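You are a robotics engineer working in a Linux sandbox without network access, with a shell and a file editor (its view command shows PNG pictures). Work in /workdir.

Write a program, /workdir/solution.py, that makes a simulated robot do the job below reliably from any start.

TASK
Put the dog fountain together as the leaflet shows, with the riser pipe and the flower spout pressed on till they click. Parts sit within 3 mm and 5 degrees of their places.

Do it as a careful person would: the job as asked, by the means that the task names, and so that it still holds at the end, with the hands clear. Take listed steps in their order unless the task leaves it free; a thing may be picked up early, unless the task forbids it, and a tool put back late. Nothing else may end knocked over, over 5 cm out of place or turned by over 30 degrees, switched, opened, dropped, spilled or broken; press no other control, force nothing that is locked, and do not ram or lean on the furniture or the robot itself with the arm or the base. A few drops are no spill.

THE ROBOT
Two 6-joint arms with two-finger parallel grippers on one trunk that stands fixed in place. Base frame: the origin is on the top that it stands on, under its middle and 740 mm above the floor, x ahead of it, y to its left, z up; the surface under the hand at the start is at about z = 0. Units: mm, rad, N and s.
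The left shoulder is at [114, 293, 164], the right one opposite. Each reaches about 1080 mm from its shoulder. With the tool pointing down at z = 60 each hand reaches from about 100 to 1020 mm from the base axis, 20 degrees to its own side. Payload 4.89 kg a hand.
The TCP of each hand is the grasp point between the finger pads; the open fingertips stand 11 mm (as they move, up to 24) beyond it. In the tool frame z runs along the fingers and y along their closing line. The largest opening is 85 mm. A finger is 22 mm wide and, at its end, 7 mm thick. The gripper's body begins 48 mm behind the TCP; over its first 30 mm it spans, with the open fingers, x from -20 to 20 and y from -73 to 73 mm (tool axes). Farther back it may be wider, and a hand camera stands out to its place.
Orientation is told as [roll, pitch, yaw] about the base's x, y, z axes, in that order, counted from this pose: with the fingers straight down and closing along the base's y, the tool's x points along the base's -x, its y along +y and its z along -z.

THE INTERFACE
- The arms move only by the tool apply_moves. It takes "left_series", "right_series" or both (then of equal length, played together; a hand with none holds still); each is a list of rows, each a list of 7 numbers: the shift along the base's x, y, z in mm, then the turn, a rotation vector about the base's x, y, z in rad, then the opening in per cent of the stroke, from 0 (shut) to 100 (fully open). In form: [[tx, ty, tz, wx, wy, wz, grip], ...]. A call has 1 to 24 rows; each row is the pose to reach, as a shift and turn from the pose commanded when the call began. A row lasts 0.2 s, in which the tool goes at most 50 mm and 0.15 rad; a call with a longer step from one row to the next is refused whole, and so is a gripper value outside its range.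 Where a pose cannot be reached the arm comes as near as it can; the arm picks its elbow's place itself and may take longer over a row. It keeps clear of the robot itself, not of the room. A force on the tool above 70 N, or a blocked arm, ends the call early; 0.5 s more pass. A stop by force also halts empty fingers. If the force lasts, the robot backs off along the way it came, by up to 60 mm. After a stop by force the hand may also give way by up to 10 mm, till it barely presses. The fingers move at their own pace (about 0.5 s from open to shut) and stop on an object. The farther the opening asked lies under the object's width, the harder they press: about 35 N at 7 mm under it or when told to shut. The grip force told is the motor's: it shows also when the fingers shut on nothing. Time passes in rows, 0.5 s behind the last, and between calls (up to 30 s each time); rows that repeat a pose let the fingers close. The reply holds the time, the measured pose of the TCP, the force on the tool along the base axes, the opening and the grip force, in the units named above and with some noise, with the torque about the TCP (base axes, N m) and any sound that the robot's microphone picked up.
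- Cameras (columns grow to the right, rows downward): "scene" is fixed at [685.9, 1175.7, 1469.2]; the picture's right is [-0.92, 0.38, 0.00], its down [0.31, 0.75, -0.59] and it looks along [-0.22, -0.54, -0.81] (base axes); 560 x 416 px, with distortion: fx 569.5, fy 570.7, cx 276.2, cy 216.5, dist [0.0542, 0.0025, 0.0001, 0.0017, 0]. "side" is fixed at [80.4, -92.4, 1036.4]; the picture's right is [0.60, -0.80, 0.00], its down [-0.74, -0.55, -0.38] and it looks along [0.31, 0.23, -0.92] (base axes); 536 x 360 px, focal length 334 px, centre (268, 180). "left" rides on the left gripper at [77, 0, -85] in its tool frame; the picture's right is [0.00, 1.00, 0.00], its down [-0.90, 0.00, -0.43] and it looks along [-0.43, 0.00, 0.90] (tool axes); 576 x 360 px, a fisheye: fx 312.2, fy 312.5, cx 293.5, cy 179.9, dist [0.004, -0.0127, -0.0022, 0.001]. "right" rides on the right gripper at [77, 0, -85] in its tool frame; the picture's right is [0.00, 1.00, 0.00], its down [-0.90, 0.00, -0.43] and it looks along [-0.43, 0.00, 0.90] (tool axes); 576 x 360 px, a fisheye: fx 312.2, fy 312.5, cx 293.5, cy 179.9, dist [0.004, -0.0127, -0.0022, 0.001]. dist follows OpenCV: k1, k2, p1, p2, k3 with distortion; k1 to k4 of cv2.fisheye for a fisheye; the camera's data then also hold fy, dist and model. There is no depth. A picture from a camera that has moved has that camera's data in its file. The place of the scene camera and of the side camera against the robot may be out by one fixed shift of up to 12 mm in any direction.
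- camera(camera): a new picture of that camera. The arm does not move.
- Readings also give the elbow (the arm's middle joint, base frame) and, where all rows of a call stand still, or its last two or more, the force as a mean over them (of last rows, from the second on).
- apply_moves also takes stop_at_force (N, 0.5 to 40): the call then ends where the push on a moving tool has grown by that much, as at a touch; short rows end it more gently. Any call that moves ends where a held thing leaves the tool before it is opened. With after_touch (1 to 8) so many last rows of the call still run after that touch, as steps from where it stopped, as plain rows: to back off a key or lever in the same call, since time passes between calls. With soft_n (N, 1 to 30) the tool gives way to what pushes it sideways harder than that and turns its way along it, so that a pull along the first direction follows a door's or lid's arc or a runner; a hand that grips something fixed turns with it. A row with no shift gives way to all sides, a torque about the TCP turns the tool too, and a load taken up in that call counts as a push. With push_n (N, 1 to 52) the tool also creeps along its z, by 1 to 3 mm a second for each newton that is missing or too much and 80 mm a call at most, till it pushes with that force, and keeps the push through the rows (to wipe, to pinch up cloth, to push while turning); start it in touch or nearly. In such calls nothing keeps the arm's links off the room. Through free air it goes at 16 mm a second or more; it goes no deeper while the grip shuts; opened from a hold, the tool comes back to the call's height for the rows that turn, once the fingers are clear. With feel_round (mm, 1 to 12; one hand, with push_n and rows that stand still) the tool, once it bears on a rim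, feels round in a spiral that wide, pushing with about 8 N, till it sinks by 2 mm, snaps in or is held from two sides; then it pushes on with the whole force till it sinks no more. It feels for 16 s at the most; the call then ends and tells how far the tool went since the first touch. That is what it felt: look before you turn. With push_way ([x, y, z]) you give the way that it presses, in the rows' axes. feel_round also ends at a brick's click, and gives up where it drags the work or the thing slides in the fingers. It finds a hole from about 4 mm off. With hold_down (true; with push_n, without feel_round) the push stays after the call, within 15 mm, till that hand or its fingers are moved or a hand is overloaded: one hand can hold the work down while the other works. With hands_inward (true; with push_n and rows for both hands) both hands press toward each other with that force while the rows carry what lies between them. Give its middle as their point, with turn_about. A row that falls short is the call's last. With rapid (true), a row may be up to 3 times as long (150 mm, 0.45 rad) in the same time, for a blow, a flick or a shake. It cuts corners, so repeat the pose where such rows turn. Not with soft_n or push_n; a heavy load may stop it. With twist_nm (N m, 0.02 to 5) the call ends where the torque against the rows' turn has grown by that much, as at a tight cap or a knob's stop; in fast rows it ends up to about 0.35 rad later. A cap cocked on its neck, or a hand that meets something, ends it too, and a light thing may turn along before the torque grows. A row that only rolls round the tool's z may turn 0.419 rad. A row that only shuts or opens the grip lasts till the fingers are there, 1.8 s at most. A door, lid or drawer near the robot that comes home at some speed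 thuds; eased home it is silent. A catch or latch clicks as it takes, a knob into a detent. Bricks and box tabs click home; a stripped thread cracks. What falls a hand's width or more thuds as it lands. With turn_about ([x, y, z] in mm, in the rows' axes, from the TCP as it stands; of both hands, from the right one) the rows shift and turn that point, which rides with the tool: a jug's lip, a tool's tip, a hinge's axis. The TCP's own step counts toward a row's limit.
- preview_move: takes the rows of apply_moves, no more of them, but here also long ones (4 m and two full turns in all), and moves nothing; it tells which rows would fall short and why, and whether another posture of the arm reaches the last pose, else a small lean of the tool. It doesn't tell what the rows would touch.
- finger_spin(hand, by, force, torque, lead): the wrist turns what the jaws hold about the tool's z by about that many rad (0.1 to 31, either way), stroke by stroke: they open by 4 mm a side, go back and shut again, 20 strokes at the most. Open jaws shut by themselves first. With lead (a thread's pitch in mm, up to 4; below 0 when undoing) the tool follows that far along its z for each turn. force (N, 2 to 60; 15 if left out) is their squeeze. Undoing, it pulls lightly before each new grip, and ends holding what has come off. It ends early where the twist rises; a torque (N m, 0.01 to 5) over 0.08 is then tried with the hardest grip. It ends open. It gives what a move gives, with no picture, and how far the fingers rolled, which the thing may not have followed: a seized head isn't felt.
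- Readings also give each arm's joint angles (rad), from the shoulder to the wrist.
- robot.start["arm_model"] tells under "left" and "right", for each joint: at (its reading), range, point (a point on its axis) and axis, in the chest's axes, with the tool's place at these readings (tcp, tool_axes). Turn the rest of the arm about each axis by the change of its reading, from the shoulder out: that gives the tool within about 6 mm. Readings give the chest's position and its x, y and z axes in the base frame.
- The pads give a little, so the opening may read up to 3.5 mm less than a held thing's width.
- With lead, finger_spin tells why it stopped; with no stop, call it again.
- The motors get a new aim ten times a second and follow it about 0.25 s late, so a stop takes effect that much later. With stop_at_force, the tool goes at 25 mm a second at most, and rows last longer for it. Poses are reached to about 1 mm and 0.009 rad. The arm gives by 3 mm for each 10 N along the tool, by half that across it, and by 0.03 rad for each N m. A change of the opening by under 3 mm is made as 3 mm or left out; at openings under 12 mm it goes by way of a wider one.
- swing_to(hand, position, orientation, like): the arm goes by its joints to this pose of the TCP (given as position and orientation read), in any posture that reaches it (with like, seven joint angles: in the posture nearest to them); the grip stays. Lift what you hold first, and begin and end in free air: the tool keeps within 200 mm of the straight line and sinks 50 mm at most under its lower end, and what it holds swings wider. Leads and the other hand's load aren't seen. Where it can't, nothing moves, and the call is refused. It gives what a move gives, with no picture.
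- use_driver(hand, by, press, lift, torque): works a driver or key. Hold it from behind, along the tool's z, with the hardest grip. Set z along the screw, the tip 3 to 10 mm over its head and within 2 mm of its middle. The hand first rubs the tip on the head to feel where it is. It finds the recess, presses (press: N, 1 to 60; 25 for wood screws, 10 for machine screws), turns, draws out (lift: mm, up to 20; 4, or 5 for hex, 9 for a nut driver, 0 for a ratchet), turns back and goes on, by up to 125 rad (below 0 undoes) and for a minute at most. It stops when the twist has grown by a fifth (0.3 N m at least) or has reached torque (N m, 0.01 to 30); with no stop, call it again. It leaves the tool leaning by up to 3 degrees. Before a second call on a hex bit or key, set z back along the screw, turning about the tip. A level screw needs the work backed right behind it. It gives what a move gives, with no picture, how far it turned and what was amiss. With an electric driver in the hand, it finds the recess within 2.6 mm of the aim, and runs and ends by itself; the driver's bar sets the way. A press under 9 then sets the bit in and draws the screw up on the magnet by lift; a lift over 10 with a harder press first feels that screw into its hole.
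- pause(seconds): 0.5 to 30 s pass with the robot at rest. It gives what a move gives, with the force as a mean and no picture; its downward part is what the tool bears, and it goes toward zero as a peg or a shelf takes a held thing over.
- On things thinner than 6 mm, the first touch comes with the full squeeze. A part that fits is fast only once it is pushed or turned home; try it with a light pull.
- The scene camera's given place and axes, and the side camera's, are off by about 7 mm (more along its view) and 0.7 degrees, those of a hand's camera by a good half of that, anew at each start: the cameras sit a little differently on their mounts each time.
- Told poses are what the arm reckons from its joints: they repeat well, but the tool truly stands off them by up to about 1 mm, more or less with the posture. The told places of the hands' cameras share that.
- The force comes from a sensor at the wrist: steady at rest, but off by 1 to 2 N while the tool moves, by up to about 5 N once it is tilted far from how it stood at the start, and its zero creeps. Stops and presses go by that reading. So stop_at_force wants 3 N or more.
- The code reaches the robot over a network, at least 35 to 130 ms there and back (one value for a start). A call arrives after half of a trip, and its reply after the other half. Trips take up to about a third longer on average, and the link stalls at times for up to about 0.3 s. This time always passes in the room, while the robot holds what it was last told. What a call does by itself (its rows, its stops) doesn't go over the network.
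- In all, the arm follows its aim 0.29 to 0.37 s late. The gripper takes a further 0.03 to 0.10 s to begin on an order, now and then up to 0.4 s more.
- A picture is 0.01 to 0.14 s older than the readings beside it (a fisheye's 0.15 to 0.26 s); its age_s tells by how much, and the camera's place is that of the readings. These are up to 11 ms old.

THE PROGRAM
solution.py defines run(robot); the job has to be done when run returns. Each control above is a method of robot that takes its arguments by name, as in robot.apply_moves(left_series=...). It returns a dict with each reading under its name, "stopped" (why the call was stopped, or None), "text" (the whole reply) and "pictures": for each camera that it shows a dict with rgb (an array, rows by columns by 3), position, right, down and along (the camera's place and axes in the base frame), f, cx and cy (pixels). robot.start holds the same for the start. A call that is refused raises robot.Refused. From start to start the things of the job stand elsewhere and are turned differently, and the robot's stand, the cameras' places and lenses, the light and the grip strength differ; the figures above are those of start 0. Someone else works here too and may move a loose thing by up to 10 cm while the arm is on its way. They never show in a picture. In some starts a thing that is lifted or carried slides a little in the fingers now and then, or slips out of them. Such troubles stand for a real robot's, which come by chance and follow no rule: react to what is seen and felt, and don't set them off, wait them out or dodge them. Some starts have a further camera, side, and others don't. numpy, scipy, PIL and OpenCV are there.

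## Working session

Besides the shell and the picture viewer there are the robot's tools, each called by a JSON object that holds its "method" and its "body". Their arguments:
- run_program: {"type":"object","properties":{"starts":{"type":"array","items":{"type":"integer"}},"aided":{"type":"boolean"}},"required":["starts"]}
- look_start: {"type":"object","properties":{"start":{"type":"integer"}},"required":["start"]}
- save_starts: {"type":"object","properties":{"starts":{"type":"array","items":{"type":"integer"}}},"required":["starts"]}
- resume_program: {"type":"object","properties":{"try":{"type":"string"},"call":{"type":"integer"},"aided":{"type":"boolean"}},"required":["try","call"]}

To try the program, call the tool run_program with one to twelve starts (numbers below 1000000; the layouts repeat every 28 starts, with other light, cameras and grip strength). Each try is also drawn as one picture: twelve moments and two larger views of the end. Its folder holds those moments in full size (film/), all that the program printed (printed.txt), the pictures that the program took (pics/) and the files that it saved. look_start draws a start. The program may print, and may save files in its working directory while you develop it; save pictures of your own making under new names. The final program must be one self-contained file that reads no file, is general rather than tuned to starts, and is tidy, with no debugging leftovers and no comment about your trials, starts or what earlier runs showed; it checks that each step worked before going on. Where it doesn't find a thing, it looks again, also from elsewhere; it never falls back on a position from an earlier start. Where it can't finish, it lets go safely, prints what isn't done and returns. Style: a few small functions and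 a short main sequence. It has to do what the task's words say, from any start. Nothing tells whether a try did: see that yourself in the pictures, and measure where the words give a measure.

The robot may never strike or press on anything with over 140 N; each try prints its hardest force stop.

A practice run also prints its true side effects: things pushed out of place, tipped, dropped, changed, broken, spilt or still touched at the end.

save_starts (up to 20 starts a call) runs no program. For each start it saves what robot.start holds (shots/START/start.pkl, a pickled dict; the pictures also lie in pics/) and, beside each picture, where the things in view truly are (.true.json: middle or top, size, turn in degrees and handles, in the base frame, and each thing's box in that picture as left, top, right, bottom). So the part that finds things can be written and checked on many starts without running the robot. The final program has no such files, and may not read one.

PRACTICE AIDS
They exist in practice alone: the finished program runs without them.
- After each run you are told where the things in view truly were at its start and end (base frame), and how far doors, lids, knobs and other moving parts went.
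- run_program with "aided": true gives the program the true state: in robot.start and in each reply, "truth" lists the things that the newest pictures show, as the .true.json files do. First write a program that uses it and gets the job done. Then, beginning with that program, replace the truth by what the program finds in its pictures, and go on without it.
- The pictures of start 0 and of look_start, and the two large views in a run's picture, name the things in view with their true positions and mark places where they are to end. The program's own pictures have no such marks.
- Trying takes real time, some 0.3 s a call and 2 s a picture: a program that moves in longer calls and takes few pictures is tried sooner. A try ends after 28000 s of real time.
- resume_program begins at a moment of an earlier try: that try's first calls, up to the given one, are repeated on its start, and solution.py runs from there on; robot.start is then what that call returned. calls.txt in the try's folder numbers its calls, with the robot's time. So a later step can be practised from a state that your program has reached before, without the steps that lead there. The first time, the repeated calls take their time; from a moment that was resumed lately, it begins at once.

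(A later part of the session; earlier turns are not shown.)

View /tmp/a.png

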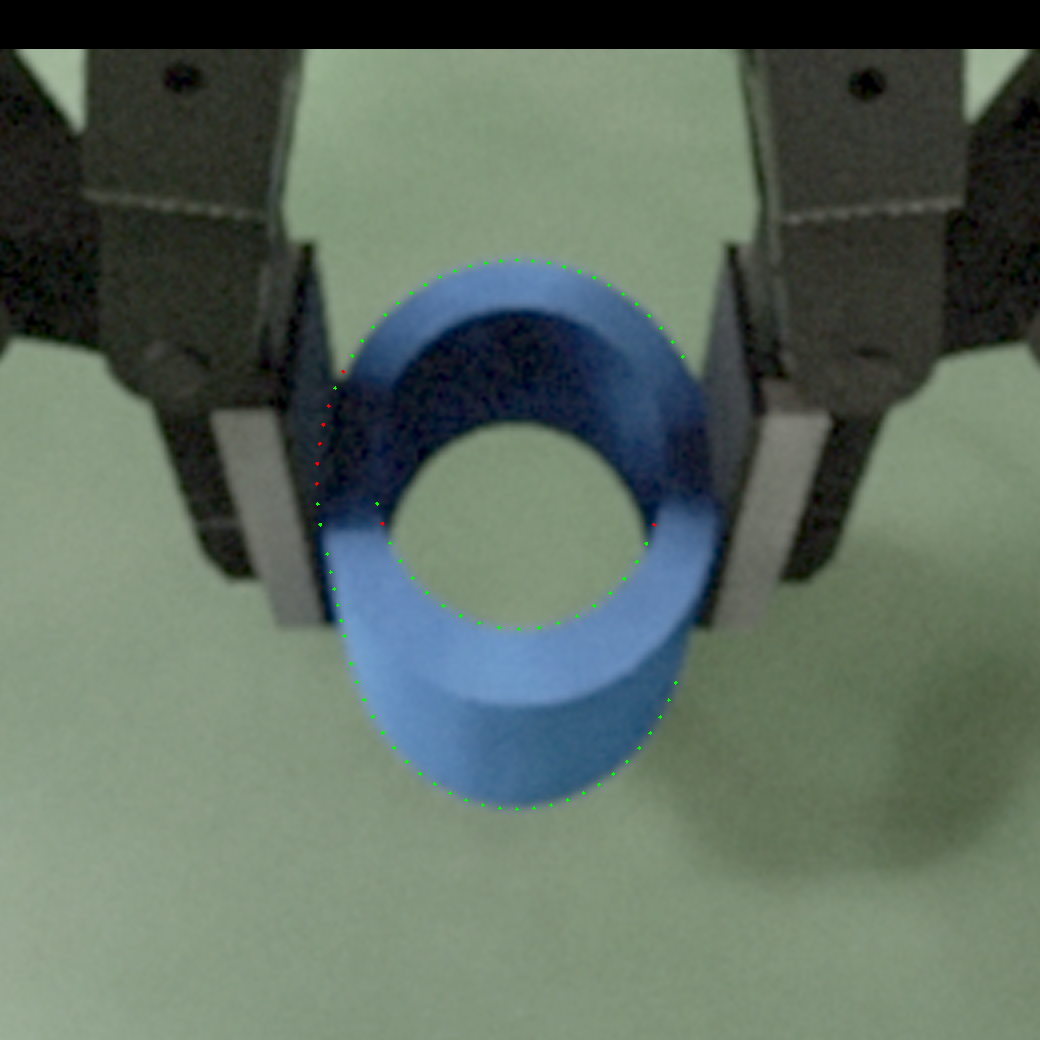

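```bash
cd /workdir/runs && ls 012_start4 016_start4; for d in 011_start4 012_start4 013_start10 014_start12 015_start4 016_start4; do echo "== $d"; tail -14 $d/printed.txt | cut -c1-220; done; grep -h "check" 010_*/printed.txt | head -60
```

```text
012_start4:
calls.txt
film
film.png
log.pkl
pics
printed.txt
solution.py

016_start4:
calls.txt
film
film.png
log.pkl
pics
printed.txt
solution.py
== 011_start4
 [12] look 2 run left t=128.6 at [362.2 559.7  89.6   0.    0. ] gap 70.0 [([360.0, 560.0, 11.0], -75.0, 0, [0.0, 22.0])]
      search 2 foam sleeve [([360.9, 559.0], -0.0, 0.99)] 0.0s
 [15] look 3 run left t=132.6 at [361.2 536.8  36.4   0.    0. ] gap 17.7 [([360.0, 560.0, 11.0], -75.0, 0, [0.0, 22.0])]
open 14 13.6 0.0
 [17] look 4 run left t=134.1 at [361.2 536.8  36.4   0.    0. ] gap 13.6 [([360.0, 560.0, 11.0], -75.0, 0, [0.0, 22.0])]
open 10 9.5 0.7
 [19] look 5 run left t=135.5 at [361.2 536.8  36.4   0.    0. ] gap 9.5 [([361.0, 559.0, 11.0], -76.0, 0, [0.0, 22.0])]
open 7 6.8 13.0
 [21] look 6 run left t=137.2 at [361.2 536.8  36.4   0.    0. ] gap 6.8 [([361.0, 559.0, 11.0], -76.0, 1, [0.0, 23.0])]
open 4 6.8 11.7
 [23] look 7 run left t=138.6 at [361.2 536.8  36.4   0.    0. ] gap 6.8 [([361.0, 559.0, 11.0], -76.0, 0, [0.0, 23.0])]
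 [25] look 8 run left t=140.5 at [360.8 536.1 124.1   0.    0. ] gap 6.5 [([361.0, 559.0, 99.0], -76.0, 0, [88.0, 110.0])]
 [27] look 9 run left t=144.1 at [283.9 119.3 161.3   0.    0. ] gap 6.5 [([284.0, 142.0, 136.0], -76.0, 0, [125.0, 148.0])]
 [29] look 10 run left t=145.8 at [283.8 119.5  91.2   0.   -0. ] gap 6.5 [([284.0, 142.0, 66.0], -76.0, 1, [55.0, 78.0])]
== 012_start4
38 True [ 0.  -0.4  3.2] 11.3
 [2] look 0 run left t=148.0 at [284.3 120.1  74.9  -0.   -0. ] gap 6.5 [([285.0, 143.0, 50.0], -76.0, 1, [38.0, 62.0])]
 [3] move t=149.6 {'stop_at_force': 4} at [284.5 119.6  73.4  -0.   -0. ] gap 6.8 F [0.3 0.6 1.8] ['stopped in row 4 (left hand): touch']
34 False [0.3 0.6 1.8] 11.5
 [4] look 1 run left t=149.6 at [284.5 119.6  73.4  -0.   -0. ] gap 6.8 [([285.0, 142.0, 50.0], -76.0, 4, [37.0, 63.0])]
 [6] look 2 run left t=151.2 at [284.5 119.6  73.4  -0.   -0. ] gap 13.9 [([285.0, 134.0, 40.0], -72.0, 36, [11.0, 69.0])]
 [8] look 3 run left t=152.9 at [284.6 119.6 122.8  -0.   -0. ] gap 13.9 [([285.0, 134.0, 40.0], -72.0, 36, [11.0, 69.0])]
== 013_start10
 [1] look 0 run left t=128.6 at [306.8  128.7   89.7    0.     0.01] gap 85.1 [([308.0, 126.0, 40.0], -86.0, 18, [20.0, 61.0])]
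 [3] move t=132.2 {'stop_at_force': 6.0} at [308.7 129.7  71.8   0.    0. ] gap 41.9 F [-0.2  0.2  0.1] ['stopped in row 8 (left hand): touch']
tamp False 49.77748640129441
 [5] look 1 run left t=133.5 at [308.4 129.7 102.3   0.    0. ] gap 41.9 [([308.0, 125.0, 40.0], -86.0, 18, [20.0, 60.0])]
 [7] move t=139.0 {'stop_at_force': 6.0} at [308.5  128.8   76.6    1.57  -0.  ] gap 41.9 F [ 0.7 -0.1  2. ] ['stopped in row 7 (left hand): touch']
tamp False 54.57748640129441
 [9] look 2 run left t=140.3 at [308.2  129.1  101.9    1.57  -0.  ] gap 41.9 [([309.0, 125.0, 40.0], -86.0, 19, [20.0, 59.0])]
== 014_start12
 [1] look 0 run left t=130.7 at [289.8 143.7  89.3   0.    0. ] gap 85.2 [([289.0, 141.0, 40.0], -88.0, 17, [21.0, 59.0])]
 [3] move t=134.6 {'stop_at_force': 6.0} at [288.4 146.3  68.9   0.    0. ] gap 42.0 F [0.  1.4 0.1] ['stopped in row 9 (left hand): touch']
tamp False 46.87748640129442
 [5] look 1 run left t=135.9 at [287.8 145.7 102.3   0.    0. ] gap 42.0 [([289.0, 141.0, 40.0], -88.0, 17, [20.0, 59.0])]
 [7] move t=141.5 {'stop_at_force': 6.0} at [288.5  145.1   77.2    1.57   0.  ] gap 42.0 F [-0.4  0.5  1.2] ['stopped in row 7 (left hand): touch']
tamp False 55.177486401294416
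 [9] look 2 run left t=142.8 at [287.8  145.6  102.1    1.57   0.  ] gap 42.0 [([289.0, 141.0, 40.0], -87.0, 17, [21.0, 59.0])]
== 015_start4
 [5] look 1 run left t=117.3 at [362.1 559.5  36.1   0.   -0. ] gap 0.0 [([362.0, 561.0, 11.0], -80.0, 0, [0.0, 22.0])]
open 12 11.9 0.0 [0.8 0.4 0.7]
open 16 15.6 0.0 [0.6 0.6 0.9]
open 20 19.7 0.0 [0.3 0.6 1.3]
open 24 24.1 0.1 [0.2 0.4 3.3]
open 28 27.2 0.1 [0.4 0.4 1.4]
 [11] look 2 run left t=124.7 at [362.  559.5  36.6   0.   -0. ] gap 27.2 [([362.0, 560.0, 11.0], -80.0, 0, [0.0, 22.0])]
 [13] look 3 run left t=126.5 at [362.  559.8 123.5   0.   -0. ] gap 26.5 [([362.0, 560.0, 11.0], -80.0, 0, [0.0, 22.0])]
 [15] look 4 run left t=130.2 at [284.1 142.1 160.7   0.    0. ] gap 26.5 [([362.0, 560.0, 11.0], -80.0, 0, [0.0, 22.0])]
 [17] look 5 run left t=131.9 at [285.  141.8  90.9   0.    0. ] gap 26.5 [([362.0, 560.0, 11.0], -80.0, 0, [0.0, 22.0])]
True
 [19] look 6 run left t=134.7 at [284.7 142.5  62.6   0.   -0. ] gap 26.5 [([362.0, 560.0, 11.0], -80.0, 0, [0.0, 22.0])]
 [21] look 7 run left t=136.4 at [284.9 142.4  63.1   0.    0. ] gap 13.6 [([362.0, 560.0, 11.0], -80.0, 0, [0.0, 22.0])]
 [23] look 8 run left t=138.0 at [284.5 142.6 112.4   0.   -0. ] gap 13.6 [([362.0, 560.0, 11.0], -80.0, 0, [0.0, 22.0])]
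== 016_start4
 [90] look 29 run left t=254.4 at [285.6  144.    48.9   -0.01   0.  ] gap 57.1 [([281.0, 143.0, 40.0], -76.0, 20, [18.0, 62.0])]
 [93] look 30 run left t=257.6 at [284.4  141.9   39.6   -0.01   0.  ] gap 70.0 [([281.0, 143.0, 40.0], -76.0, 20, [18.0, 62.0])]
   RESULT 1 1 [([281.0, 143.0, 40.0], -76.0, 20, [18.0, 62.0])] [([284.0, 143.0, 30.0], -165.0, 0, [9.0, 51.0])]
54.4 17.6
 [96] look 31 run left t=261.4 at [284.9  143.2   79.8   -0.01   0.  ] gap 54.4 [([281.0, 143.0, 80.0], -77.0, 20, [58.0, 103.0])]
   reset [([285.0, 143.0, 30.0], -164.0, 0, [9.0, 51.0])]
TRIAL 0 3
 [100] look 32 run left t=266.3 at [284.3  145.2   62.6   -0.01   0.  ] gap 57.1 [([278.0, 144.0, 41.0], -79.0, 31, [11.0, 70.0])]
 [102] look 33 run left t=270.6 at [284.8  145.    49.1   -0.01   0.  ] gap 57.1 [([276.0, 144.0, 40.0], -78.0, 36, [10.0, 70.0])]
 [105] look 34 run left t=273.8 at [284.1  143.    39.5   -0.01   0.  ] gap 70.4 [([276.0, 144.0, 40.0], -78.0, 36, [10.0, 70.0])]
   RESULT 0 3 [([276.0, 144.0, 40.0], -78.0, 36, [10.0, 70.0])] [([284.0, 144.0, 30.0], -164.0, 0, [9.0, 51.0])]
54.1 17.4
 [108] look 35 run left t=277.5 at [284.8  142.8   79.7   -0.01   0.  ] gap 54.1 [([277.0, 143.0, 80.0], -77.0, 36, [51.0, 110.0])]
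   reset [([284.0, 143.0, 30.0], -163.0, 0, [9.0, 51.0])]
   check [ 0.05  0.14 -0.02] 0.72
   check [ 0.28 -1.72 -0.21] 1.0
   check [ 0.06 -0.22  0.49] 1.0
   check [ 0.14 -0.12 -0.74] 0.62
   check [-1.2  -2.31  0.26] 0.71
   check [-1.61  2.94  0.21] 0.83
   check [ 1.93  0.55 -0.48] 0.93
   check [-0.75 -0.18  0.12] 1.0
   check [ 0.87 -0.56 -0.42] 0.72
   check [ 0.36 -0.29  1.01] 0.98
   check [ 0.09  1.6  -0.27] 1.0
   check [-0.17 -0.4   1.79] 0.93
   check [ 0.31 -0.63 -0.6 ] 0.66
   check [0.45 0.34 0.45] 0.82
   check [-0.43 -0.07  0.44] 0.91
   check [-0.18  0.02  0.37] 0.8
   check [ 0.69 -0.14  0.62] 0.92
   check [-0.23 -0.54 -0.5 ] 0.83
   check [ 1.01  0.01 -0.71] 0.74
   check [ 0.58 -0.44 -0.5 ] 1.0
   check [-0.59  0.51  1.16] 0.92
   check [-0.33  0.18 -0.05] 0.76
   check [ 1.61 -0.26 -0.87] 0.68
   check [ 0.77 -0.95 -1.  ] 1.0
   check [-0.66 -0.34  1.23] 0.97
   check [-0.12 -0.38 -1.02] 0.78
   check [ 0.14  0.37 -0.42] 0.75
   check [-2.56  0.71 -0.35] 0.79
   check [-0.18 -0.6   0.14] 0.86
   check [-0.06  0.34 -0.14] 0.99
   check [ 0.59 -0.79 -0.14] 0.7
   check [-0.18  0.16 -0.25] 0.71
   check [-0.49  0.18  0.16] 0.69
   check [ 0.44  0.73 -0.54] 1.0
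   check [-0.23  0.03  0.15] 0.99
   check [ 0.61 -0.47 -1.19] 0.69
   check [ 0.11  0.33 -0.57] 0.72
```

```bash
cd /workdir/runs && tail -45 016_start4/solution.py; grep -E "TRIAL|RESULT" 016_start4/printed.txt | cut -c1-200
```

```text
            CALLS[0] += 1
            r = _f(**k)
            if _n == 'camera': TRUTH[0] = r.get('truth', [])
            return r
        setattr(robot, name, wrapped)
    try:
        _run(robot)
    finally:
        _flush()


def resumed(robot, mounts, fountain):
    for name in ('camera', 'apply_moves', 'preview_move', 'pause', 'swing_to'):
        def wrapped(_f=getattr(robot, name), _n=name, **k):
            CALLS[0] += 1
            r = _f(**k)
            if _n == 'camera': TRUTH[0] = r.get('truth', [])
            return r
        setattr(robot, name, wrapped)
    if 'arm_model' not in robot.start:
        robot.start['arm_model'] = {'left': {'point': [[60, 420, 0]]}, 'right': {'point': [[60, -420, 0]]}}
    bench = Bench(robot)
    for arm, m in zip(bench.arms, mounts): arm.mount = np.array(m) * [1, 1, 1, 1e-3, 1e-3, 1e-3]
    bench.fountain = upright(*fountain)
    return bench


def run(robot):
    bench = resumed(robot, [[0.5, 0.47, -6.27, 1.25, -0.49, 0.28], [-0.63, 4.69, 8.29, -2.34, -2.39, -9.62]], (284.46, 142.12))
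    arm = bench.arms[0]; CUR[0] = 'foam sleeve'; arm.opening = 50
    P = np.array([284.6, 142.4]); H = 24.8
    try:
        for dx, dy in ((0, 0), (0, 1.5), (0, -1.5), (1, 0), (-1, 0), (2, 0), (-2, 0), (1, 1), (0, 3)):
            print('TRIAL', dx, dy)
            at = np.array([P[0] + dx, P[1] + dy, H + 38, 0, 0])
            arm.follow([raised(at, 10)]); arm.follow([at], speed=8)
            arm.set_fingers(57)
            arm.look()
            arm.follow([at + [0, y, -z, 0, 0] for y, z in ((1.5, 2), (-1.5, 5), (2.5, 8), (-2.5, 11), (0, 14))], speed=1.5)
            arm.look()
            arm.set_fingers(70); arm.follow([[*P, H + 15, 0, 0]], speed=8); arm.look(); print('   RESULT', dx, dy, _tr('sleeve'), _tr('pump'))
            arm.set_fingers(50); print(arm.gap, arm.reading('grasp_force'))
            arm.follow([[*P, H + 55, 0, 0]], speed=10); arm.look(); print('   reset', _tr('pump'))
    finally:
        _flush()
TRIAL 0 0
   RESULT 0 0 [([285.0, 142.0, 26.0], -71.0, 0, [15.0, 37.0])] [([285.0, 142.0, 30.0], -164.0, 0, [9.0, 51.0])]
TRIAL 0 1.5
   RESULT 0 1.5 [([285.0, 143.0, 26.0], -75.0, 0, [15.0, 37.0])] [([285.0, 143.0, 30.0], -164.0, 0, [9.0, 51.0])]
TRIAL 0 -1.5
   RESULT 0 -1.5 [([285.0, 142.0, 26.0], -76.0, 0, [15.0, 37.0])] [([285.0, 142.0, 30.0], -165.0, 0, [9.0, 51.0])]
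TRIAL 1 0
   RESULT 1 0 [([284.0, 142.0, 26.0], -75.0, 0, [15.0, 37.0])] [([285.0, 142.0, 30.0], -165.0, 0, [9.0, 51.0])]
TRIAL -1 0
   RESULT -1 0 [([285.0, 142.0, 26.0], -77.0, 0, [15.0, 37.0])] [([284.0, 143.0, 30.0], -165.0, 0, [9.0, 51.0])]
TRIAL 2 0
   RESULT 2 0 [([284.0, 142.0, 26.0], -74.0, 0, [15.0, 37.0])] [([284.0, 143.0, 30.0], -165.0, 0, [9.0, 51.0])]
TRIAL -2 0
   RESULT -2 0 [([281.0, 142.0, 40.0], -76.0, 18, [20.0, 60.0])] [([284.0, 143.0, 30.0], -165.0, 0, [9.0, 51.0])]
TRIAL 1 1
   RESULT 1 1 [([281.0, 143.0, 40.0], -76.0, 20, [18.0, 62.0])] [([284.0, 143.0, 30.0], -165.0, 0, [9.0, 51.0])]
TRIAL 0 3
   RESULT 0 3 [([276.0, 144.0, 40.0], -78.0, 36, [10.0, 70.0])] [([284.0, 144.0, 30.0], -164.0, 0, [9.0, 51.0])]
```

```bash
cd /workdir/runs && for d in 010_start1 010_start4 010_start11; do echo "== $d"; awk '/===== filter plate/{p=1} p' $d/printed.txt | grep -E "=====|stopped over|felt|check|pocket|in hand|search" | sed -E 's/ \[[0-9. ]+\]$//' | cut -c1-170; done
```

```text
== 010_start1
===== filter plate
      search 32 filter plate [([273.5, 383.7], 1.927, 0.76)] 0.3s
      fit filter plate [273.56 383.82   0.  ] yaw 1.924 tilt 0.000 q 0.71 in hand [-3.74 -0.18 31.72] 0.241
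      in hand [0.   0.69 0.09] 0.73
      search 34 basin [([252.8, 142.8], -0.0, 0.97), ([252.7, 142.8], -0.0, 0.97), ([252.7, 142.8], -0.0, 0.97)] 0.0s
      in hand [-0.16 -0.13  0.26] 0.76
   stopped over the seat by 0.06 off [ 0.27 -0.15]
      fit filter plate [252.9  142.64  44.26] yaw 1.565 tilt 0.000 q 0.62 in hand [-19.24  -1.12  95.6 ] 0.239
   check [ 0.14 -0.12 -0.74] 0.62
===== carbon filter
      search 37 carbon filter [([429.8, -42.4], 2.895, 0.99), ([425.7, -58.7], 2.89, 0.6), ([435.1, -20.9], 2.906, 0.55)] 0.2s
      fit carbon filter [429.44 -41.89   0.  ] yaw 2.897 tilt 0.000 q 1.00 in hand [ 0.64  0.37 23.3 ] 0.002
      in hand [-0.98  0.   -0.6 ] 0.73
      search 39 basin [([252.6, 141.4], -0.0, 0.93), ([252.6, 141.4], -0.0, 0.93)] 0.0s
      pocket [253.07 141.55  45.  ] 1.442 1.0
      in hand [-0.85  0.11 -0.71] 0.69
   stopped over the seat by 6.19 off
      in hand [-0.53  0.06 -1.36] 0.69
   felt round to [-0.96 -1.19 -0.36]
      fit carbon filter [245.18  87.68  48.26] yaw 1.439 tilt 0.000 q 0.71 in hand [ 1.14  0.31 89.24] -0.003
   check [-1.2  -2.31  0.26] 0.71
===== carbon filter
      search 43 carbon filter [([451.5, 315.2], -0.01, 1.0), ([451.3, 303.5], -0.009, 0.71), ([451.5, 324.7], -0.009, 0.7)] 0.2s
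      fit carbon filter [451.53 315.42   0.  ] yaw -0.010 tilt 0.000 q 1.00 in hand [ 0.29 -0.2  23.4 ] -0.005
      in hand [-0.69  0.01  0.9 ] 0.82
      search 45 basin [([252.4, 143.0], -0.0, 0.93)] 0.0s
      pocket [252.23 141.36  45.  ] -1.707 1.0
      in hand [-0.47  0.07  0.97] 0.8
   stopped over the seat by 7.98 off [ 0.02 -0.42]
      in hand [-0.14  0.02  1.69] 0.76
   felt round to [-0.71  3.69  2.9 ]
      fit carbon filter [257.7  195.82  48.21] yaw -1.707 tilt 0.000 q 0.83 in hand [-0.13 -0.73 88.89] -0.004
   check [-1.61  2.94  0.21] 0.83
===== drinking dish
      search 49 drinking dish [([266.0, -98.0], -0.0, 1.0)] 0.0s
      fit drinking dish [265.53 -97.85   0.  ] yaw -0.000 tilt 0.000 q 1.00 in hand [ 0.47  0.11 29.  ] -0.000
      in hand [-0.    0.06 -0.11] 0.79
      search 51 basin [([253.0, 140.9], -0.0, 0.94), ([253.0, 140.9], -0.0, 0.94), ([253.0, 140.9], -0.0, 0.94)] 0.0s
      in hand [ 0.   -0.22 -0.13] 1.0
   stopped over the seat by 23.97 off [ 0.17 -0.11]
      in hand [-0.    0.09  0.06] 1.0
   felt round to
      in hand [ 0.   -0.13 -0.4 ] 0.55
      search 54 basin [([251.5, 141.9], -0.0, 0.97), ([251.5, 141.9], -0.0, 0.97), ([251.5, 141.9], -0.0, 0.97)] 0.0s
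      in hand [-0.    0.25  0.13] 0.65
   stopped over the seat by 24.33 off
      in hand [-0.    0.03  0.01] 1.0
   felt round to [ 2.15  1.14 -0.69]
      fit drinking dish [253.45 142.44  69.52] yaw 1.571 tilt 0.000 q 0.93 in hand [ 0.18 -0.38 94.28] -0.000
   check [ 1.93  0.55 -0.48] 0.93
===== flower spout
      search 58 flower spout [([398.1, -278.0], 0.57, 1.0)] 0.1s
      fit flower spout [ 398.2  -277.62    0.  ] yaw 0.562 tilt 0.000 q 0.89 in hand [ 0.72  0.33 31.6 ] -0.003
      in hand [-0.   -0.02 -0.89] 0.79
      search 60 drinking dish [([253.4, 142.6], -0.0, 0.93)] 0.0s
      in hand [-0.1  -0.18 -0.6 ] 0.82
   stopped over the seat by 0.8 off [-0.25  0.48]
      fit flower spout [252.61 142.44  95.12] yaw 1.576 tilt 0.000 q 1.00 in hand [ 1.34 -0.57 97.78] -0.007
   check [-0.75 -0.18  0.12] 1.0
== 010_start4
===== filter plate
      search 33 filter plate [([296.0, 383.9], 1.917, 1.0), ([300.4, 394.0], 1.918, 0.48), ([282.4, 379.2], 1.917, 0.47)] 0.2s
      fit filter plate [296.   383.69   0.  ] yaw 1.914 tilt 0.000 q 0.98 in hand [-1.53 -0.31 30.24] 0.122
      in hand [-0.   -0.68 -0.44] 0.97
      search 35 basin [([284.4, 143.3], -0.0, 0.93), ([284.4, 143.3], -0.0, 0.93), ([284.4, 143.3], -0.0, 0.93)] 0.0s
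      in hand [-0.1  -0.08  0.18] 0.99
   stopped over the seat by 47.38 off [ 0.59 -0.61]
      in hand [-0.27 -0.22 -0.57] 0.92
   felt round to [-0.8  -0.61 -0.65]
      fit filter plate [284.29 142.89  43.98] yaw 1.542 tilt 0.000 q 0.78 in hand [-11.02  -0.12  95.91] 0.133
   check [-0.12 -0.38 -1.02] 0.78
===== carbon filter
      search 39 carbon filter [([452.5, 324.1], 0.164, 1.0), ([454.6, 311.5], 0.162, 0.69), ([467.6, 313.3], 1.735, 0.47)] 0.2s
      fit carbon filter [451.84 324.14   0.  ] yaw 0.163 tilt 0.000 q 0.99 in hand [ 1.16 -0.25 23.2 ] -0.002
      in hand [ 0.28  0.   -1.44] 0.72
      search 41 basin [([284.3, 142.1], -0.0, 0.97), ([284.3, 142.1], -0.0, 0.97), ([284.2, 142.1], -0.0, 0.97)] 0.0s
      pocket [284.35 142.9   45.  ] 1.544 1.0
      in hand [ 0.19 -0.   -1.07] 0.73
   stopped over the seat by 5.83 off [-0.04 -0.26]
      in hand [ 0.6  -0.01 -1.44] 0.67
   felt round to [ 0.17  1.24 -0.44]
      fit carbon filter [283.11  91.29  47.58] yaw 1.552 tilt 0.000 q 0.75 in hand [ 1.69 -1.13 90.12] 0.000
   check [ 0.14  0.37 -0.42] 0.75
===== carbon filter
      search 45 carbon filter [([446.5, 82.0], 2.834, 1.0), ([442.9, 70.8], 2.833, 0.7), ([449.5, 91.3], 2.837, 0.66)] 0.2s
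      fit carbon filter [446.42  81.82   0.  ] yaw 2.831 tilt 0.000 q 1.00 in hand [-0.13 -0.03 23.1 ] 0.004
      in hand [ 0.04  0.   -0.47] 0.88
      search 47 basin [([284.6, 142.5], -0.0, 0.95)] 0.0s
      pocket [284.83 143.48  45.  ] -1.604 1.0
      in hand [-0.45  0.01 -0.46] 0.9
   stopped over the seat by 6.64 off
      in hand [-0.09  0.   -0.18] 0.91
   felt round to [-2.7   0.65  0.92]
      fit carbon filter [284.   196.16  47.65] yaw -1.599 tilt 0.000 q 0.79 in hand [ 0.34  0.68 90.14] -0.004
   check [-2.56  0.71 -0.35] 0.79
===== drinking dish
      search 51 drinking dish [([274.5, -91.8], -0.0, 1.0)] 0.0s
      fit drinking dish [274.32 -91.86   0.  ] yaw -0.000 tilt 0.000 q 0.99 in hand [ 0.54 -0.36 29.2 ] 0.005
      in hand [-0.    0.97  0.5 ] 0.84
      search 53 basin [([286.0, 144.1], -0.0, 0.93), ([286.0, 144.1], -0.0, 0.93), ([286.0, 144.1], -0.0, 0.93)] 0.0s
      in hand [-0.    0.59 -0.3 ] 1.0
   stopped over the seat by 2.5 off [ 0.01 -0.24]
      fit drinking dish [285.8  143.51  70.14] yaw 1.571 tilt 0.000 q 0.86 in hand [ 0.22 -0.48 97.57] 0.007
   check [-0.18 -0.6   0.14] 0.86
===== flower spout
      search 56 flower spout [([440.8, -268.3], 0.198, 1.0)] 0.1s
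      fit flower spout [ 441.21 -268.05    0.  ] yaw 0.201 tilt 0.000 q 0.91 in hand [-0.71  0.2  32.4 ] 0.005
      in hand [-0.    0.33 -0.62] 0.89
      search 58 drinking dish [([285.8, 143.5], -0.0, 0.85)] 0.0s
      in hand [ 0.41  0.72 -0.95] 0.81
   stopped over the seat by 0.45 off [ 0.18 -0.23]
      fit flower spout [285.71 143.89  94.86] yaw 1.585 tilt 0.000 q 0.99 in hand [-0.18  1.12 98.74] 0.007
   check [-0.06  0.34 -0.14] 0.99
== 010_start11
===== filter plate
      search 32 filter plate [([245.8, 374.2], 2.091, 0.78)] 0.2s
      fit filter plate [245.8  374.21   0.  ] yaw 2.091 tilt 0.000 q 0.73 in hand [-3.34 -0.06 31.69] 0.234
      in hand [ 0.   -0.21  0.5 ] 0.76
      search 34 basin [([290.5, 141.6], -0.0, 0.98), ([290.5, 141.6], -0.0, 0.98)] 0.0s
      in hand [-0.4  -0.34  0.48] 0.74
   stopped over the seat by 0.17 off [ 0.46 -0.21]
      fit filter plate [290.78 140.95  44.4 ] yaw 1.583 tilt 0.000 q 0.66 in hand [-18.96   0.18  95.3 ] 0.235
   check [ 0.31 -0.63 -0.6 ] 0.66
===== carbon filter
      search 37 carbon filter [([428.9, 82.8], 0.108, 0.99), ([430.7, 66.3], 0.107, 0.59), ([418.2, 81.6], 0.113, 0.59)] 0.2s
      fit carbon filter [429.32  82.95   0.  ] yaw 0.108 tilt 0.000 q 1.00 in hand [ 0.5   0.64 23.1 ] 0.002
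      in hand [ 0.11 -0.   -3.28] 0.82
      search 39 basin [([290.2, 141.2], -0.0, 0.96)] 0.0s
      pocket [290.52 140.91  45.  ] 1.459 1.0
      in hand [-0.24  0.03 -3.81] 0.83
   stopped over the seat by 0.9 off [ 0.27 -0.55]
      fit carbon filter [285.17  89.57  48.45] yaw 1.452 tilt 0.000 q 0.82 in hand [ 0.02  1.63 92.34] 0.002
   check [0.45 0.34 0.45] 0.82
===== carbon filter
      search 42 carbon filter [([492.5, 163.5], 3.053, 1.0), ([491.5, 151.6], -0.088, 0.71), ([493.7, 176.2], -0.087, 0.59)] 0.2s
      fit carbon filter [492.62 163.77   0.  ] yaw 3.049 tilt 0.000 q 1.00 in hand [-0.16  0.66 23.29] 0.003
      in hand [-0.98  0.    1.47] 0.78
      search 44 basin [([290.3, 141.7], -0.0, 0.96)] 0.0s
      pocket [290.88 141.22  45.  ] -1.708 0.98
      in hand [-0.91  0.13  2.2 ] 0.72
   stopped over the seat by 8.89 off
      in hand [-0.89  0.13  1.82] 0.85
   felt round to [-0.02  0.82  2.71]
      fit carbon filter [297.57 192.66  48.44] yaw -1.714 tilt 0.000 q 0.91 in hand [-1.33 -0.91 89.15] 0.005
   check [-0.43 -0.07  0.44] 0.91
===== drinking dish
      search 48 drinking dish [([296.5, -91.2], -0.0, 1.0)] 0.0s
      fit drinking dish [296.57 -91.     0.  ] yaw -0.000 tilt 0.000 q 0.96 in hand [-0.13 -0.1  29.3 ] 0.002
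      in hand [-0.    0.32  0.16] 0.8
      search 50 basin [([292.0, 141.2], -0.0, 0.97), ([292.0, 141.2], -0.0, 0.97), ([292.0, 141.2], -0.0, 0.97)] 0.0s
      in hand [ 0.   -0.12  0.3 ] 0.99
   stopped over the seat by 24.7 off [-0.12  0.1 ]
      in hand [-0.    0.05  0.27] 0.98
   felt round to
      in hand [-0.    0.01  0.19] 0.81
      search 53 basin [([291.6, 140.9], -0.0, 0.94), ([291.6, 140.9], -0.0, 0.94), ([291.5, 140.9], -0.0, 0.94)] 0.0s
      in hand [-0.    0.07 -0.14] 0.99
   stopped over the seat by 6.86 off [-0.25  0.41]
      in hand [ 0.   -0.03 -6.11] 0.88
      fit drinking dish [291.37 140.92  70.37] yaw 1.571 tilt 0.000 q 0.80 in hand [ -0.06  -0.78 100.53] 0.002
   check [-0.18  0.02  0.37] 0.8
===== flower spout
      search 57 flower spout [([330.4, -251.0], 0.401, 1.0)] 0.1s
      fit flower spout [ 330.56 -250.63    0.  ] yaw 0.404 tilt 0.000 q 0.89 in hand [ 0.19  0.01 31.9 ] -0.000
      in hand [ 0.   -0.15  0.11] 0.93
      search 59 drinking dish [([291.3, 140.9], -0.0, 0.83)] 0.0s
      in hand [-0.05 -0.09  1.14] 0.88
   stopped over the seat by 2.44 off [-0.07  0.03]
      fit flower spout [292.03 140.72  95.62] yaw 1.601 tilt 0.000 q 0.93 in hand [-0.22 -0.39 97.68] 0.002
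   check [ 0.69 -0.14  0.62] 0.92
```

```bash
cd /workdir/runs && for d in 010_start1 010_start11; do echo "== $d"; awk '/===== drinking/{p=1} p' $d/printed.txt | grep -E "move|felt|look 5" | cut -c1-420; done; grep -h -A1 "feel_round" 010_start{1,4,11}/printed.txt | cut -c1-400
```

```text
== 010_start1
 [168] look 50 pick_up right t=279.8 at [266.  -97.9  29.    0.   -0. ] gap 46.0 [([266.0, -98.0, 11.0], -90.0, 0, [0.0, 22.0])]
 [172] look 51 sight_fountain right t=285.0 at [252.3   8.3 154.2   0.   -0. ] gap 32.0 [([253.0, 8.0, 136.0], -90.0, 0, [124.0, 148.0])]
 [174] look 52 put_in right t=287.0 at [252.9 141.1 146.1   0.   -0. ] gap 32.0 [([254.0, 141.0, 128.0], -90.0, 0, [116.0, 140.0])]
 [176] move t=290.4 {'stop_at_force': 6.0} at [253.2 141.3 123.2   0.   -0. ] gap 32.0 F [-0.9  0.7 -2.1] ['stopped in row 7 (right hand): touch']
 [177] look 53 lower_in right t=290.4 at [253.2 141.3 123.2   0.   -0. ] gap 32.0 [([254.0, 141.0, 105.0], -90.0, 0, [94.0, 117.0])]
 [178] move t=307.8 {'push_n': 9, 'feel_round': 3, 'push_way': [0, 0, -1]} at [255.8  142.   123.3   -0.01   0.  ] gap 32.0 F [-2.2  0.5  3.6] ['the right tool went since the first touch: [2.5, 0.3, 0.1]']
   felt round to [ 2.65  0.79 24.27]
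 [181] look 54 sight_fountain right t=311.1 at [253.4    5.7  152.     0.02  -0.01] gap 32.0 [([254.0, 5.0, 134.0], -89.0, 1, [120.0, 148.0])]
 [183] look 55 put_in right t=313.1 at [252.2  141.7  144.7    0.02  -0.01] gap 32.0 [([253.0, 142.0, 127.0], -89.0, 1, [113.0, 141.0])]
 [185] move t=316.4 {'stop_at_force': 6.0} at [251.8  141.9  123.3    0.02  -0.01] gap 32.0 F [-0.6  0.3 -1.7] ['stopped in row 7 (right hand): touch']
 [186] look 56 lower_in right t=316.4 at [251.8  141.9  123.3    0.02  -0.01] gap 32.0 [([253.0, 142.0, 105.0], -89.0, 0, [94.0, 117.0])]
 [187] move t=323.3 {'push_n': 9, 'feel_round': 3, 'push_way': [0, 0, -1]} at [253.8  143.4   98.4    0.03   0.  ] gap 32.0 F [-0.2  0.6 -1.6] ['the right tool went since the first touch: [1.7, 1.0, -0.4]', 'stopped in row 2 (right hand): it sank and bears again, or is held from two sides; the commanded pose is now the measured one']
   felt round to [ 2.15  1.14 -0.69]
 [191] look 57 install right t=328.0 at [253.6  143.3  163.8    0.03  -0.  ] gap 85.2 [([254.0, 143.0, 81.0], -88.0, 0, [70.0, 92.0])]
 [194] look 58 pick_up right t=331.9 at [ 398.9  -279.     96.8    -0.48   -0.  ] gap 85.2 [([399.0, -278.0, 17.0], 152.0, 0, [0.0, 33.0])]
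 [197] look 59 pick_up right t=336.8 at [ 398.6  -278.2    31.6    -0.48   -0.  ] gap 57.2 [([399.0, -278.0, 17.0], 152.0, 0, [0.0, 33.0])]
 [205] move t=349.0 {'stop_at_force': 6.0} at [253.7  143.1  128.1   -0.52  -0.01] gap 43.6 F [-1.2  1.2  1.9] ['stopped in row 7 (right hand): touch']
 [206] move t=350.5 {'stop_at_force': 15} at [254.2  143.7  127.    -0.52  -0.01] gap 43.6 F [-0.4  0.1 -0.5] ['heard: snap', 'stopped in row 5 (right hand): touch']
== 010_start11
 [187] look 50 sight_fountain right t=289.1 at [290.1    7.6  154.2    0.01   0.  ] gap 31.6 [([290.0, 8.0, 136.0], -84.0, 0, [124.0, 147.0])]
 [189] look 51 put_in right t=291.1 at [292.4  141.   146.     0.01   0.  ] gap 31.6 [([292.0, 141.0, 128.0], -84.0, 0, [116.0, 139.0])]
 [191] move t=294.6 {'stop_at_force': 6.0} at [291.9  141.9  123.8    0.01   0.  ] gap 31.6 F [-0.5 -0.5 -1.9] ['stopped in row 7 (right hand): touch']
 [192] look 52 lower_in right t=294.6 at [291.9  141.9  123.8    0.01   0.  ] gap 31.6 [([291.0, 142.0, 105.0], -84.0, 0, [94.0, 117.0])]
 [193] move t=312.1 {'push_n': 9, 'feel_round': 3, 'push_way': [0, 0, -1]} at [292.8  143.5  123.6   -0.01   0.  ] gap 31.6 F [-1.1 -2.3  6.7] ['the right tool went since the first touch: [0.6, 1.6, 0.0]']
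   felt round to [ 0.83  1.81 24.48]
 [196] look 53 sight_fountain right t=315.4 at [291.9    6.7  151.3    0.02   0.  ] gap 31.6 [([291.0, 7.0, 133.0], -83.0, 1, [120.0, 145.0])]
 [198] look 54 put_in right t=317.5 at [291.3  141.6  144.7    0.02   0.  ] gap 31.3 [([291.0, 142.0, 125.0], -76.0, 1, [113.0, 138.0])]
 [200] move t=322.0 {'stop_at_force': 6.0} at [291.3  141.7  106.4    0.02   0.  ] gap 30.7 F [-0.3 -0.5 -2.4] ['stopped in row 12 (right hand): touch']
 [201] look 55 lower_in right t=322.0 at [291.3  141.7  106.4    0.02   0.  ] gap 30.7 [([291.0, 142.0, 81.0], -74.0, 0, [70.0, 92.0])]
 [205] look 56 install right t=326.9 at [291.5  141.7  170.9    0.02   0.  ] gap 85.2 [([291.0, 142.0, 81.0], -74.0, 0, [70.0, 92.0])]
 [208] look 57 pick_up right t=330.7 at [ 329.6  -251.9    97.      0.42    0.  ] gap 85.2 [([331.0, -250.0, 17.0], -157.0, 0, [0.0, 33.0])]
 [211] look 58 pick_up right t=336.4 at [ 330.8  -250.7    31.9     0.43   -0.  ] gap 57.4 [([331.0, -250.0, 17.0], -157.0, 0, [0.0, 33.0])]
 [215] look 59 sight_fountain right t=343.2 at [292.1  141.3  156.5    0.02   0.  ] gap 43.7 [([292.0, 142.0, 141.0], -179.0, 0, [124.0, 158.0])]
 [219] move t=348.7 {'stop_at_force': 6.0} at [291.9  141.   128.2   -0.49   0.  ] gap 43.7 F [-0.3 -0.3  1. ] ['stopped in row 7 (right hand): touch']
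 [220] move t=350.3 {'stop_at_force': 15} at [292.4  141.6  127.3   -0.49   0.  ] gap 43.7 F [ 0.1 -0.4 -0.5] ['heard: snap', 'stopped in row 5 (right hand): touch']
 [70] move t=134.4 {'push_n': 9, 'feel_round': 3, 'push_way': [0, 0, -1]} at [252.3  141.    36.5    0.01  -0.01] gap 55.6 F [-1.   0.6  2.2] ['the left tool went since the first touch: [-0.5, -2.6, -1.8]', 'stopped in row 2 (left hand): it sank and bears again, or is held from two sides; the commanded pose is now the measured one']
   felt round to [-0.36 -1.35 -2.16]
--
 [136] move t=228.9 {'push_n': 9, 'feel_round': 3, 'push_way': [0, 0, -1]} at [245.8   88.8   72.6    1.44  -0.  ] gap 66.0 F [-0.7  0.4  1.9] ['the right tool went since the first touch: [-1.7, -1.4, -5.8]', 'stopped in row 2 (right hand): it sank and bears again, or is held from two sides; the commanded pose is now the measured one']
   felt round to [-0.96 -1.19 -0.36]
--
 [157] move t=263.1 {'push_n': 9, 'feel_round': 3, 'push_way': [0, 0, -1]} at [259.   196.1   72.6   -1.71  -0.  ] gap 66.0 F [0.  0.2 1.2] ['the left tool went since the first touch: [-1.3, 4.2, -5.6]', 'stopped in row 2 (left hand): it sank and bears again, or is held from two sides; the commanded pose is now the measured one']
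   felt round to [-0.71  3.69  2.9 ]
--
 [178] move t=307.8 {'push_n': 9, 'feel_round': 3, 'push_way': [0, 0, -1]} at [255.8  142.   123.3   -0.01   0.  ] gap 32.0 F [-2.2  0.5  3.6] ['the right tool went since the first touch: [2.5, 0.3, 0.1]']
   felt round to [ 2.65  0.79 24.27]
--
 [187] move t=323.3 {'push_n': 9, 'feel_round': 3, 'push_way': [0, 0, -1]} at [253.8  143.4   98.4    0.03   0.  ] gap 32.0 F [-0.2  0.6 -1.6] ['the right tool went since the first touch: [1.7, 1.0, -0.4]', 'stopped in row 2 (right hand): it sank and bears again, or is held from two sides; the commanded pose is now the measured one']
   felt round to [ 2.15  1.14 -0.69]
--
 [126] move t=219.5 {'push_n': 9, 'feel_round': 3, 'push_way': [0, 0, -1]} at [285.5  140.9   75.2   -0.88   0.13] gap 31.3 F [0.4 1.5 1.8] ['the left tool went since the first touch: [-1.2, -0.5, -47.3]', 'stopped in row 2 (left hand): it sank and bears again, or is held from two sides; the commanded pose is now the measured one']
   felt round to [-0.8  -0.61 -0.65]
--
 [146] move t=249.2 {'push_n': 9, 'feel_round': 3, 'push_way': [0, 0, -1]} at [282.2   92.7   72.6    1.55  -0.  ] gap 66.0 F [0.2 1.2 1.5] ['the left tool went since the first touch: [-0.2, 1.7, -5.6]', 'stopped in row 2 (left hand): it sank and bears again, or is held from two sides; the commanded pose is now the measured one']
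   felt round to [ 0.17  1.24 -0.44]
--
 [166] move t=280.8 {'push_n': 9, 'feel_round': 3, 'push_way': [0, 0, -1]} at [283.7 196.3  72.5  -1.6  -0. ] gap 66.0 F [0.8 0.2 2.1] ['the left tool went since the first touch: [-3.3, 0.5, -5.7]', 'stopped in row 2 (left hand): it sank and bears again, or is held from two sides; the commanded pose is now the measured one']
   felt round to [-2.7   0.65  0.92]
--
 [86] move t=147.5 {'push_n': 9, 'feel_round': 3, 'push_way': [0, 0, -1]} at [292.4  143.6   34.8   -0.02   0.12] gap 55.5 F [ 1.9 -1.5  0.8] ['the left tool went since the first touch: [-0.1, 2.4, -2.9]', 'stopped in row 2 (left hand): it sank and bears again, or is held from two sides; the commanded pose is now the measured one']
   felt round to [ 0.07  2.06 -3.55]
--
 [172] move t=266.3 {'push_n': 9, 'feel_round': 3, 'push_way': [0, 0, -1]} at [298.5  193.4   72.6   -1.72   0.01] gap 66.0 F [-0.2 -0.1  1.1] ['the left tool went since the first touch: [-0.3, 0.5, -5.5]', 'stopped in row 2 (left hand): it sank and bears again, or is held from two sides; the commanded pose is now the measured one']
   felt round to [-0.02  0.82  2.71]
--
 [193] move t=312.1 {'push_n': 9, 'feel_round': 3, 'push_way': [0, 0, -1]} at [292.8  143.5  123.6   -0.01   0.  ] gap 31.6 F [-1.1 -2.3  6.7] ['the right tool went since the first touch: [0.6, 1.6, 0.0]']
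   felt round to [ 0.83  1.81 24.48]
```

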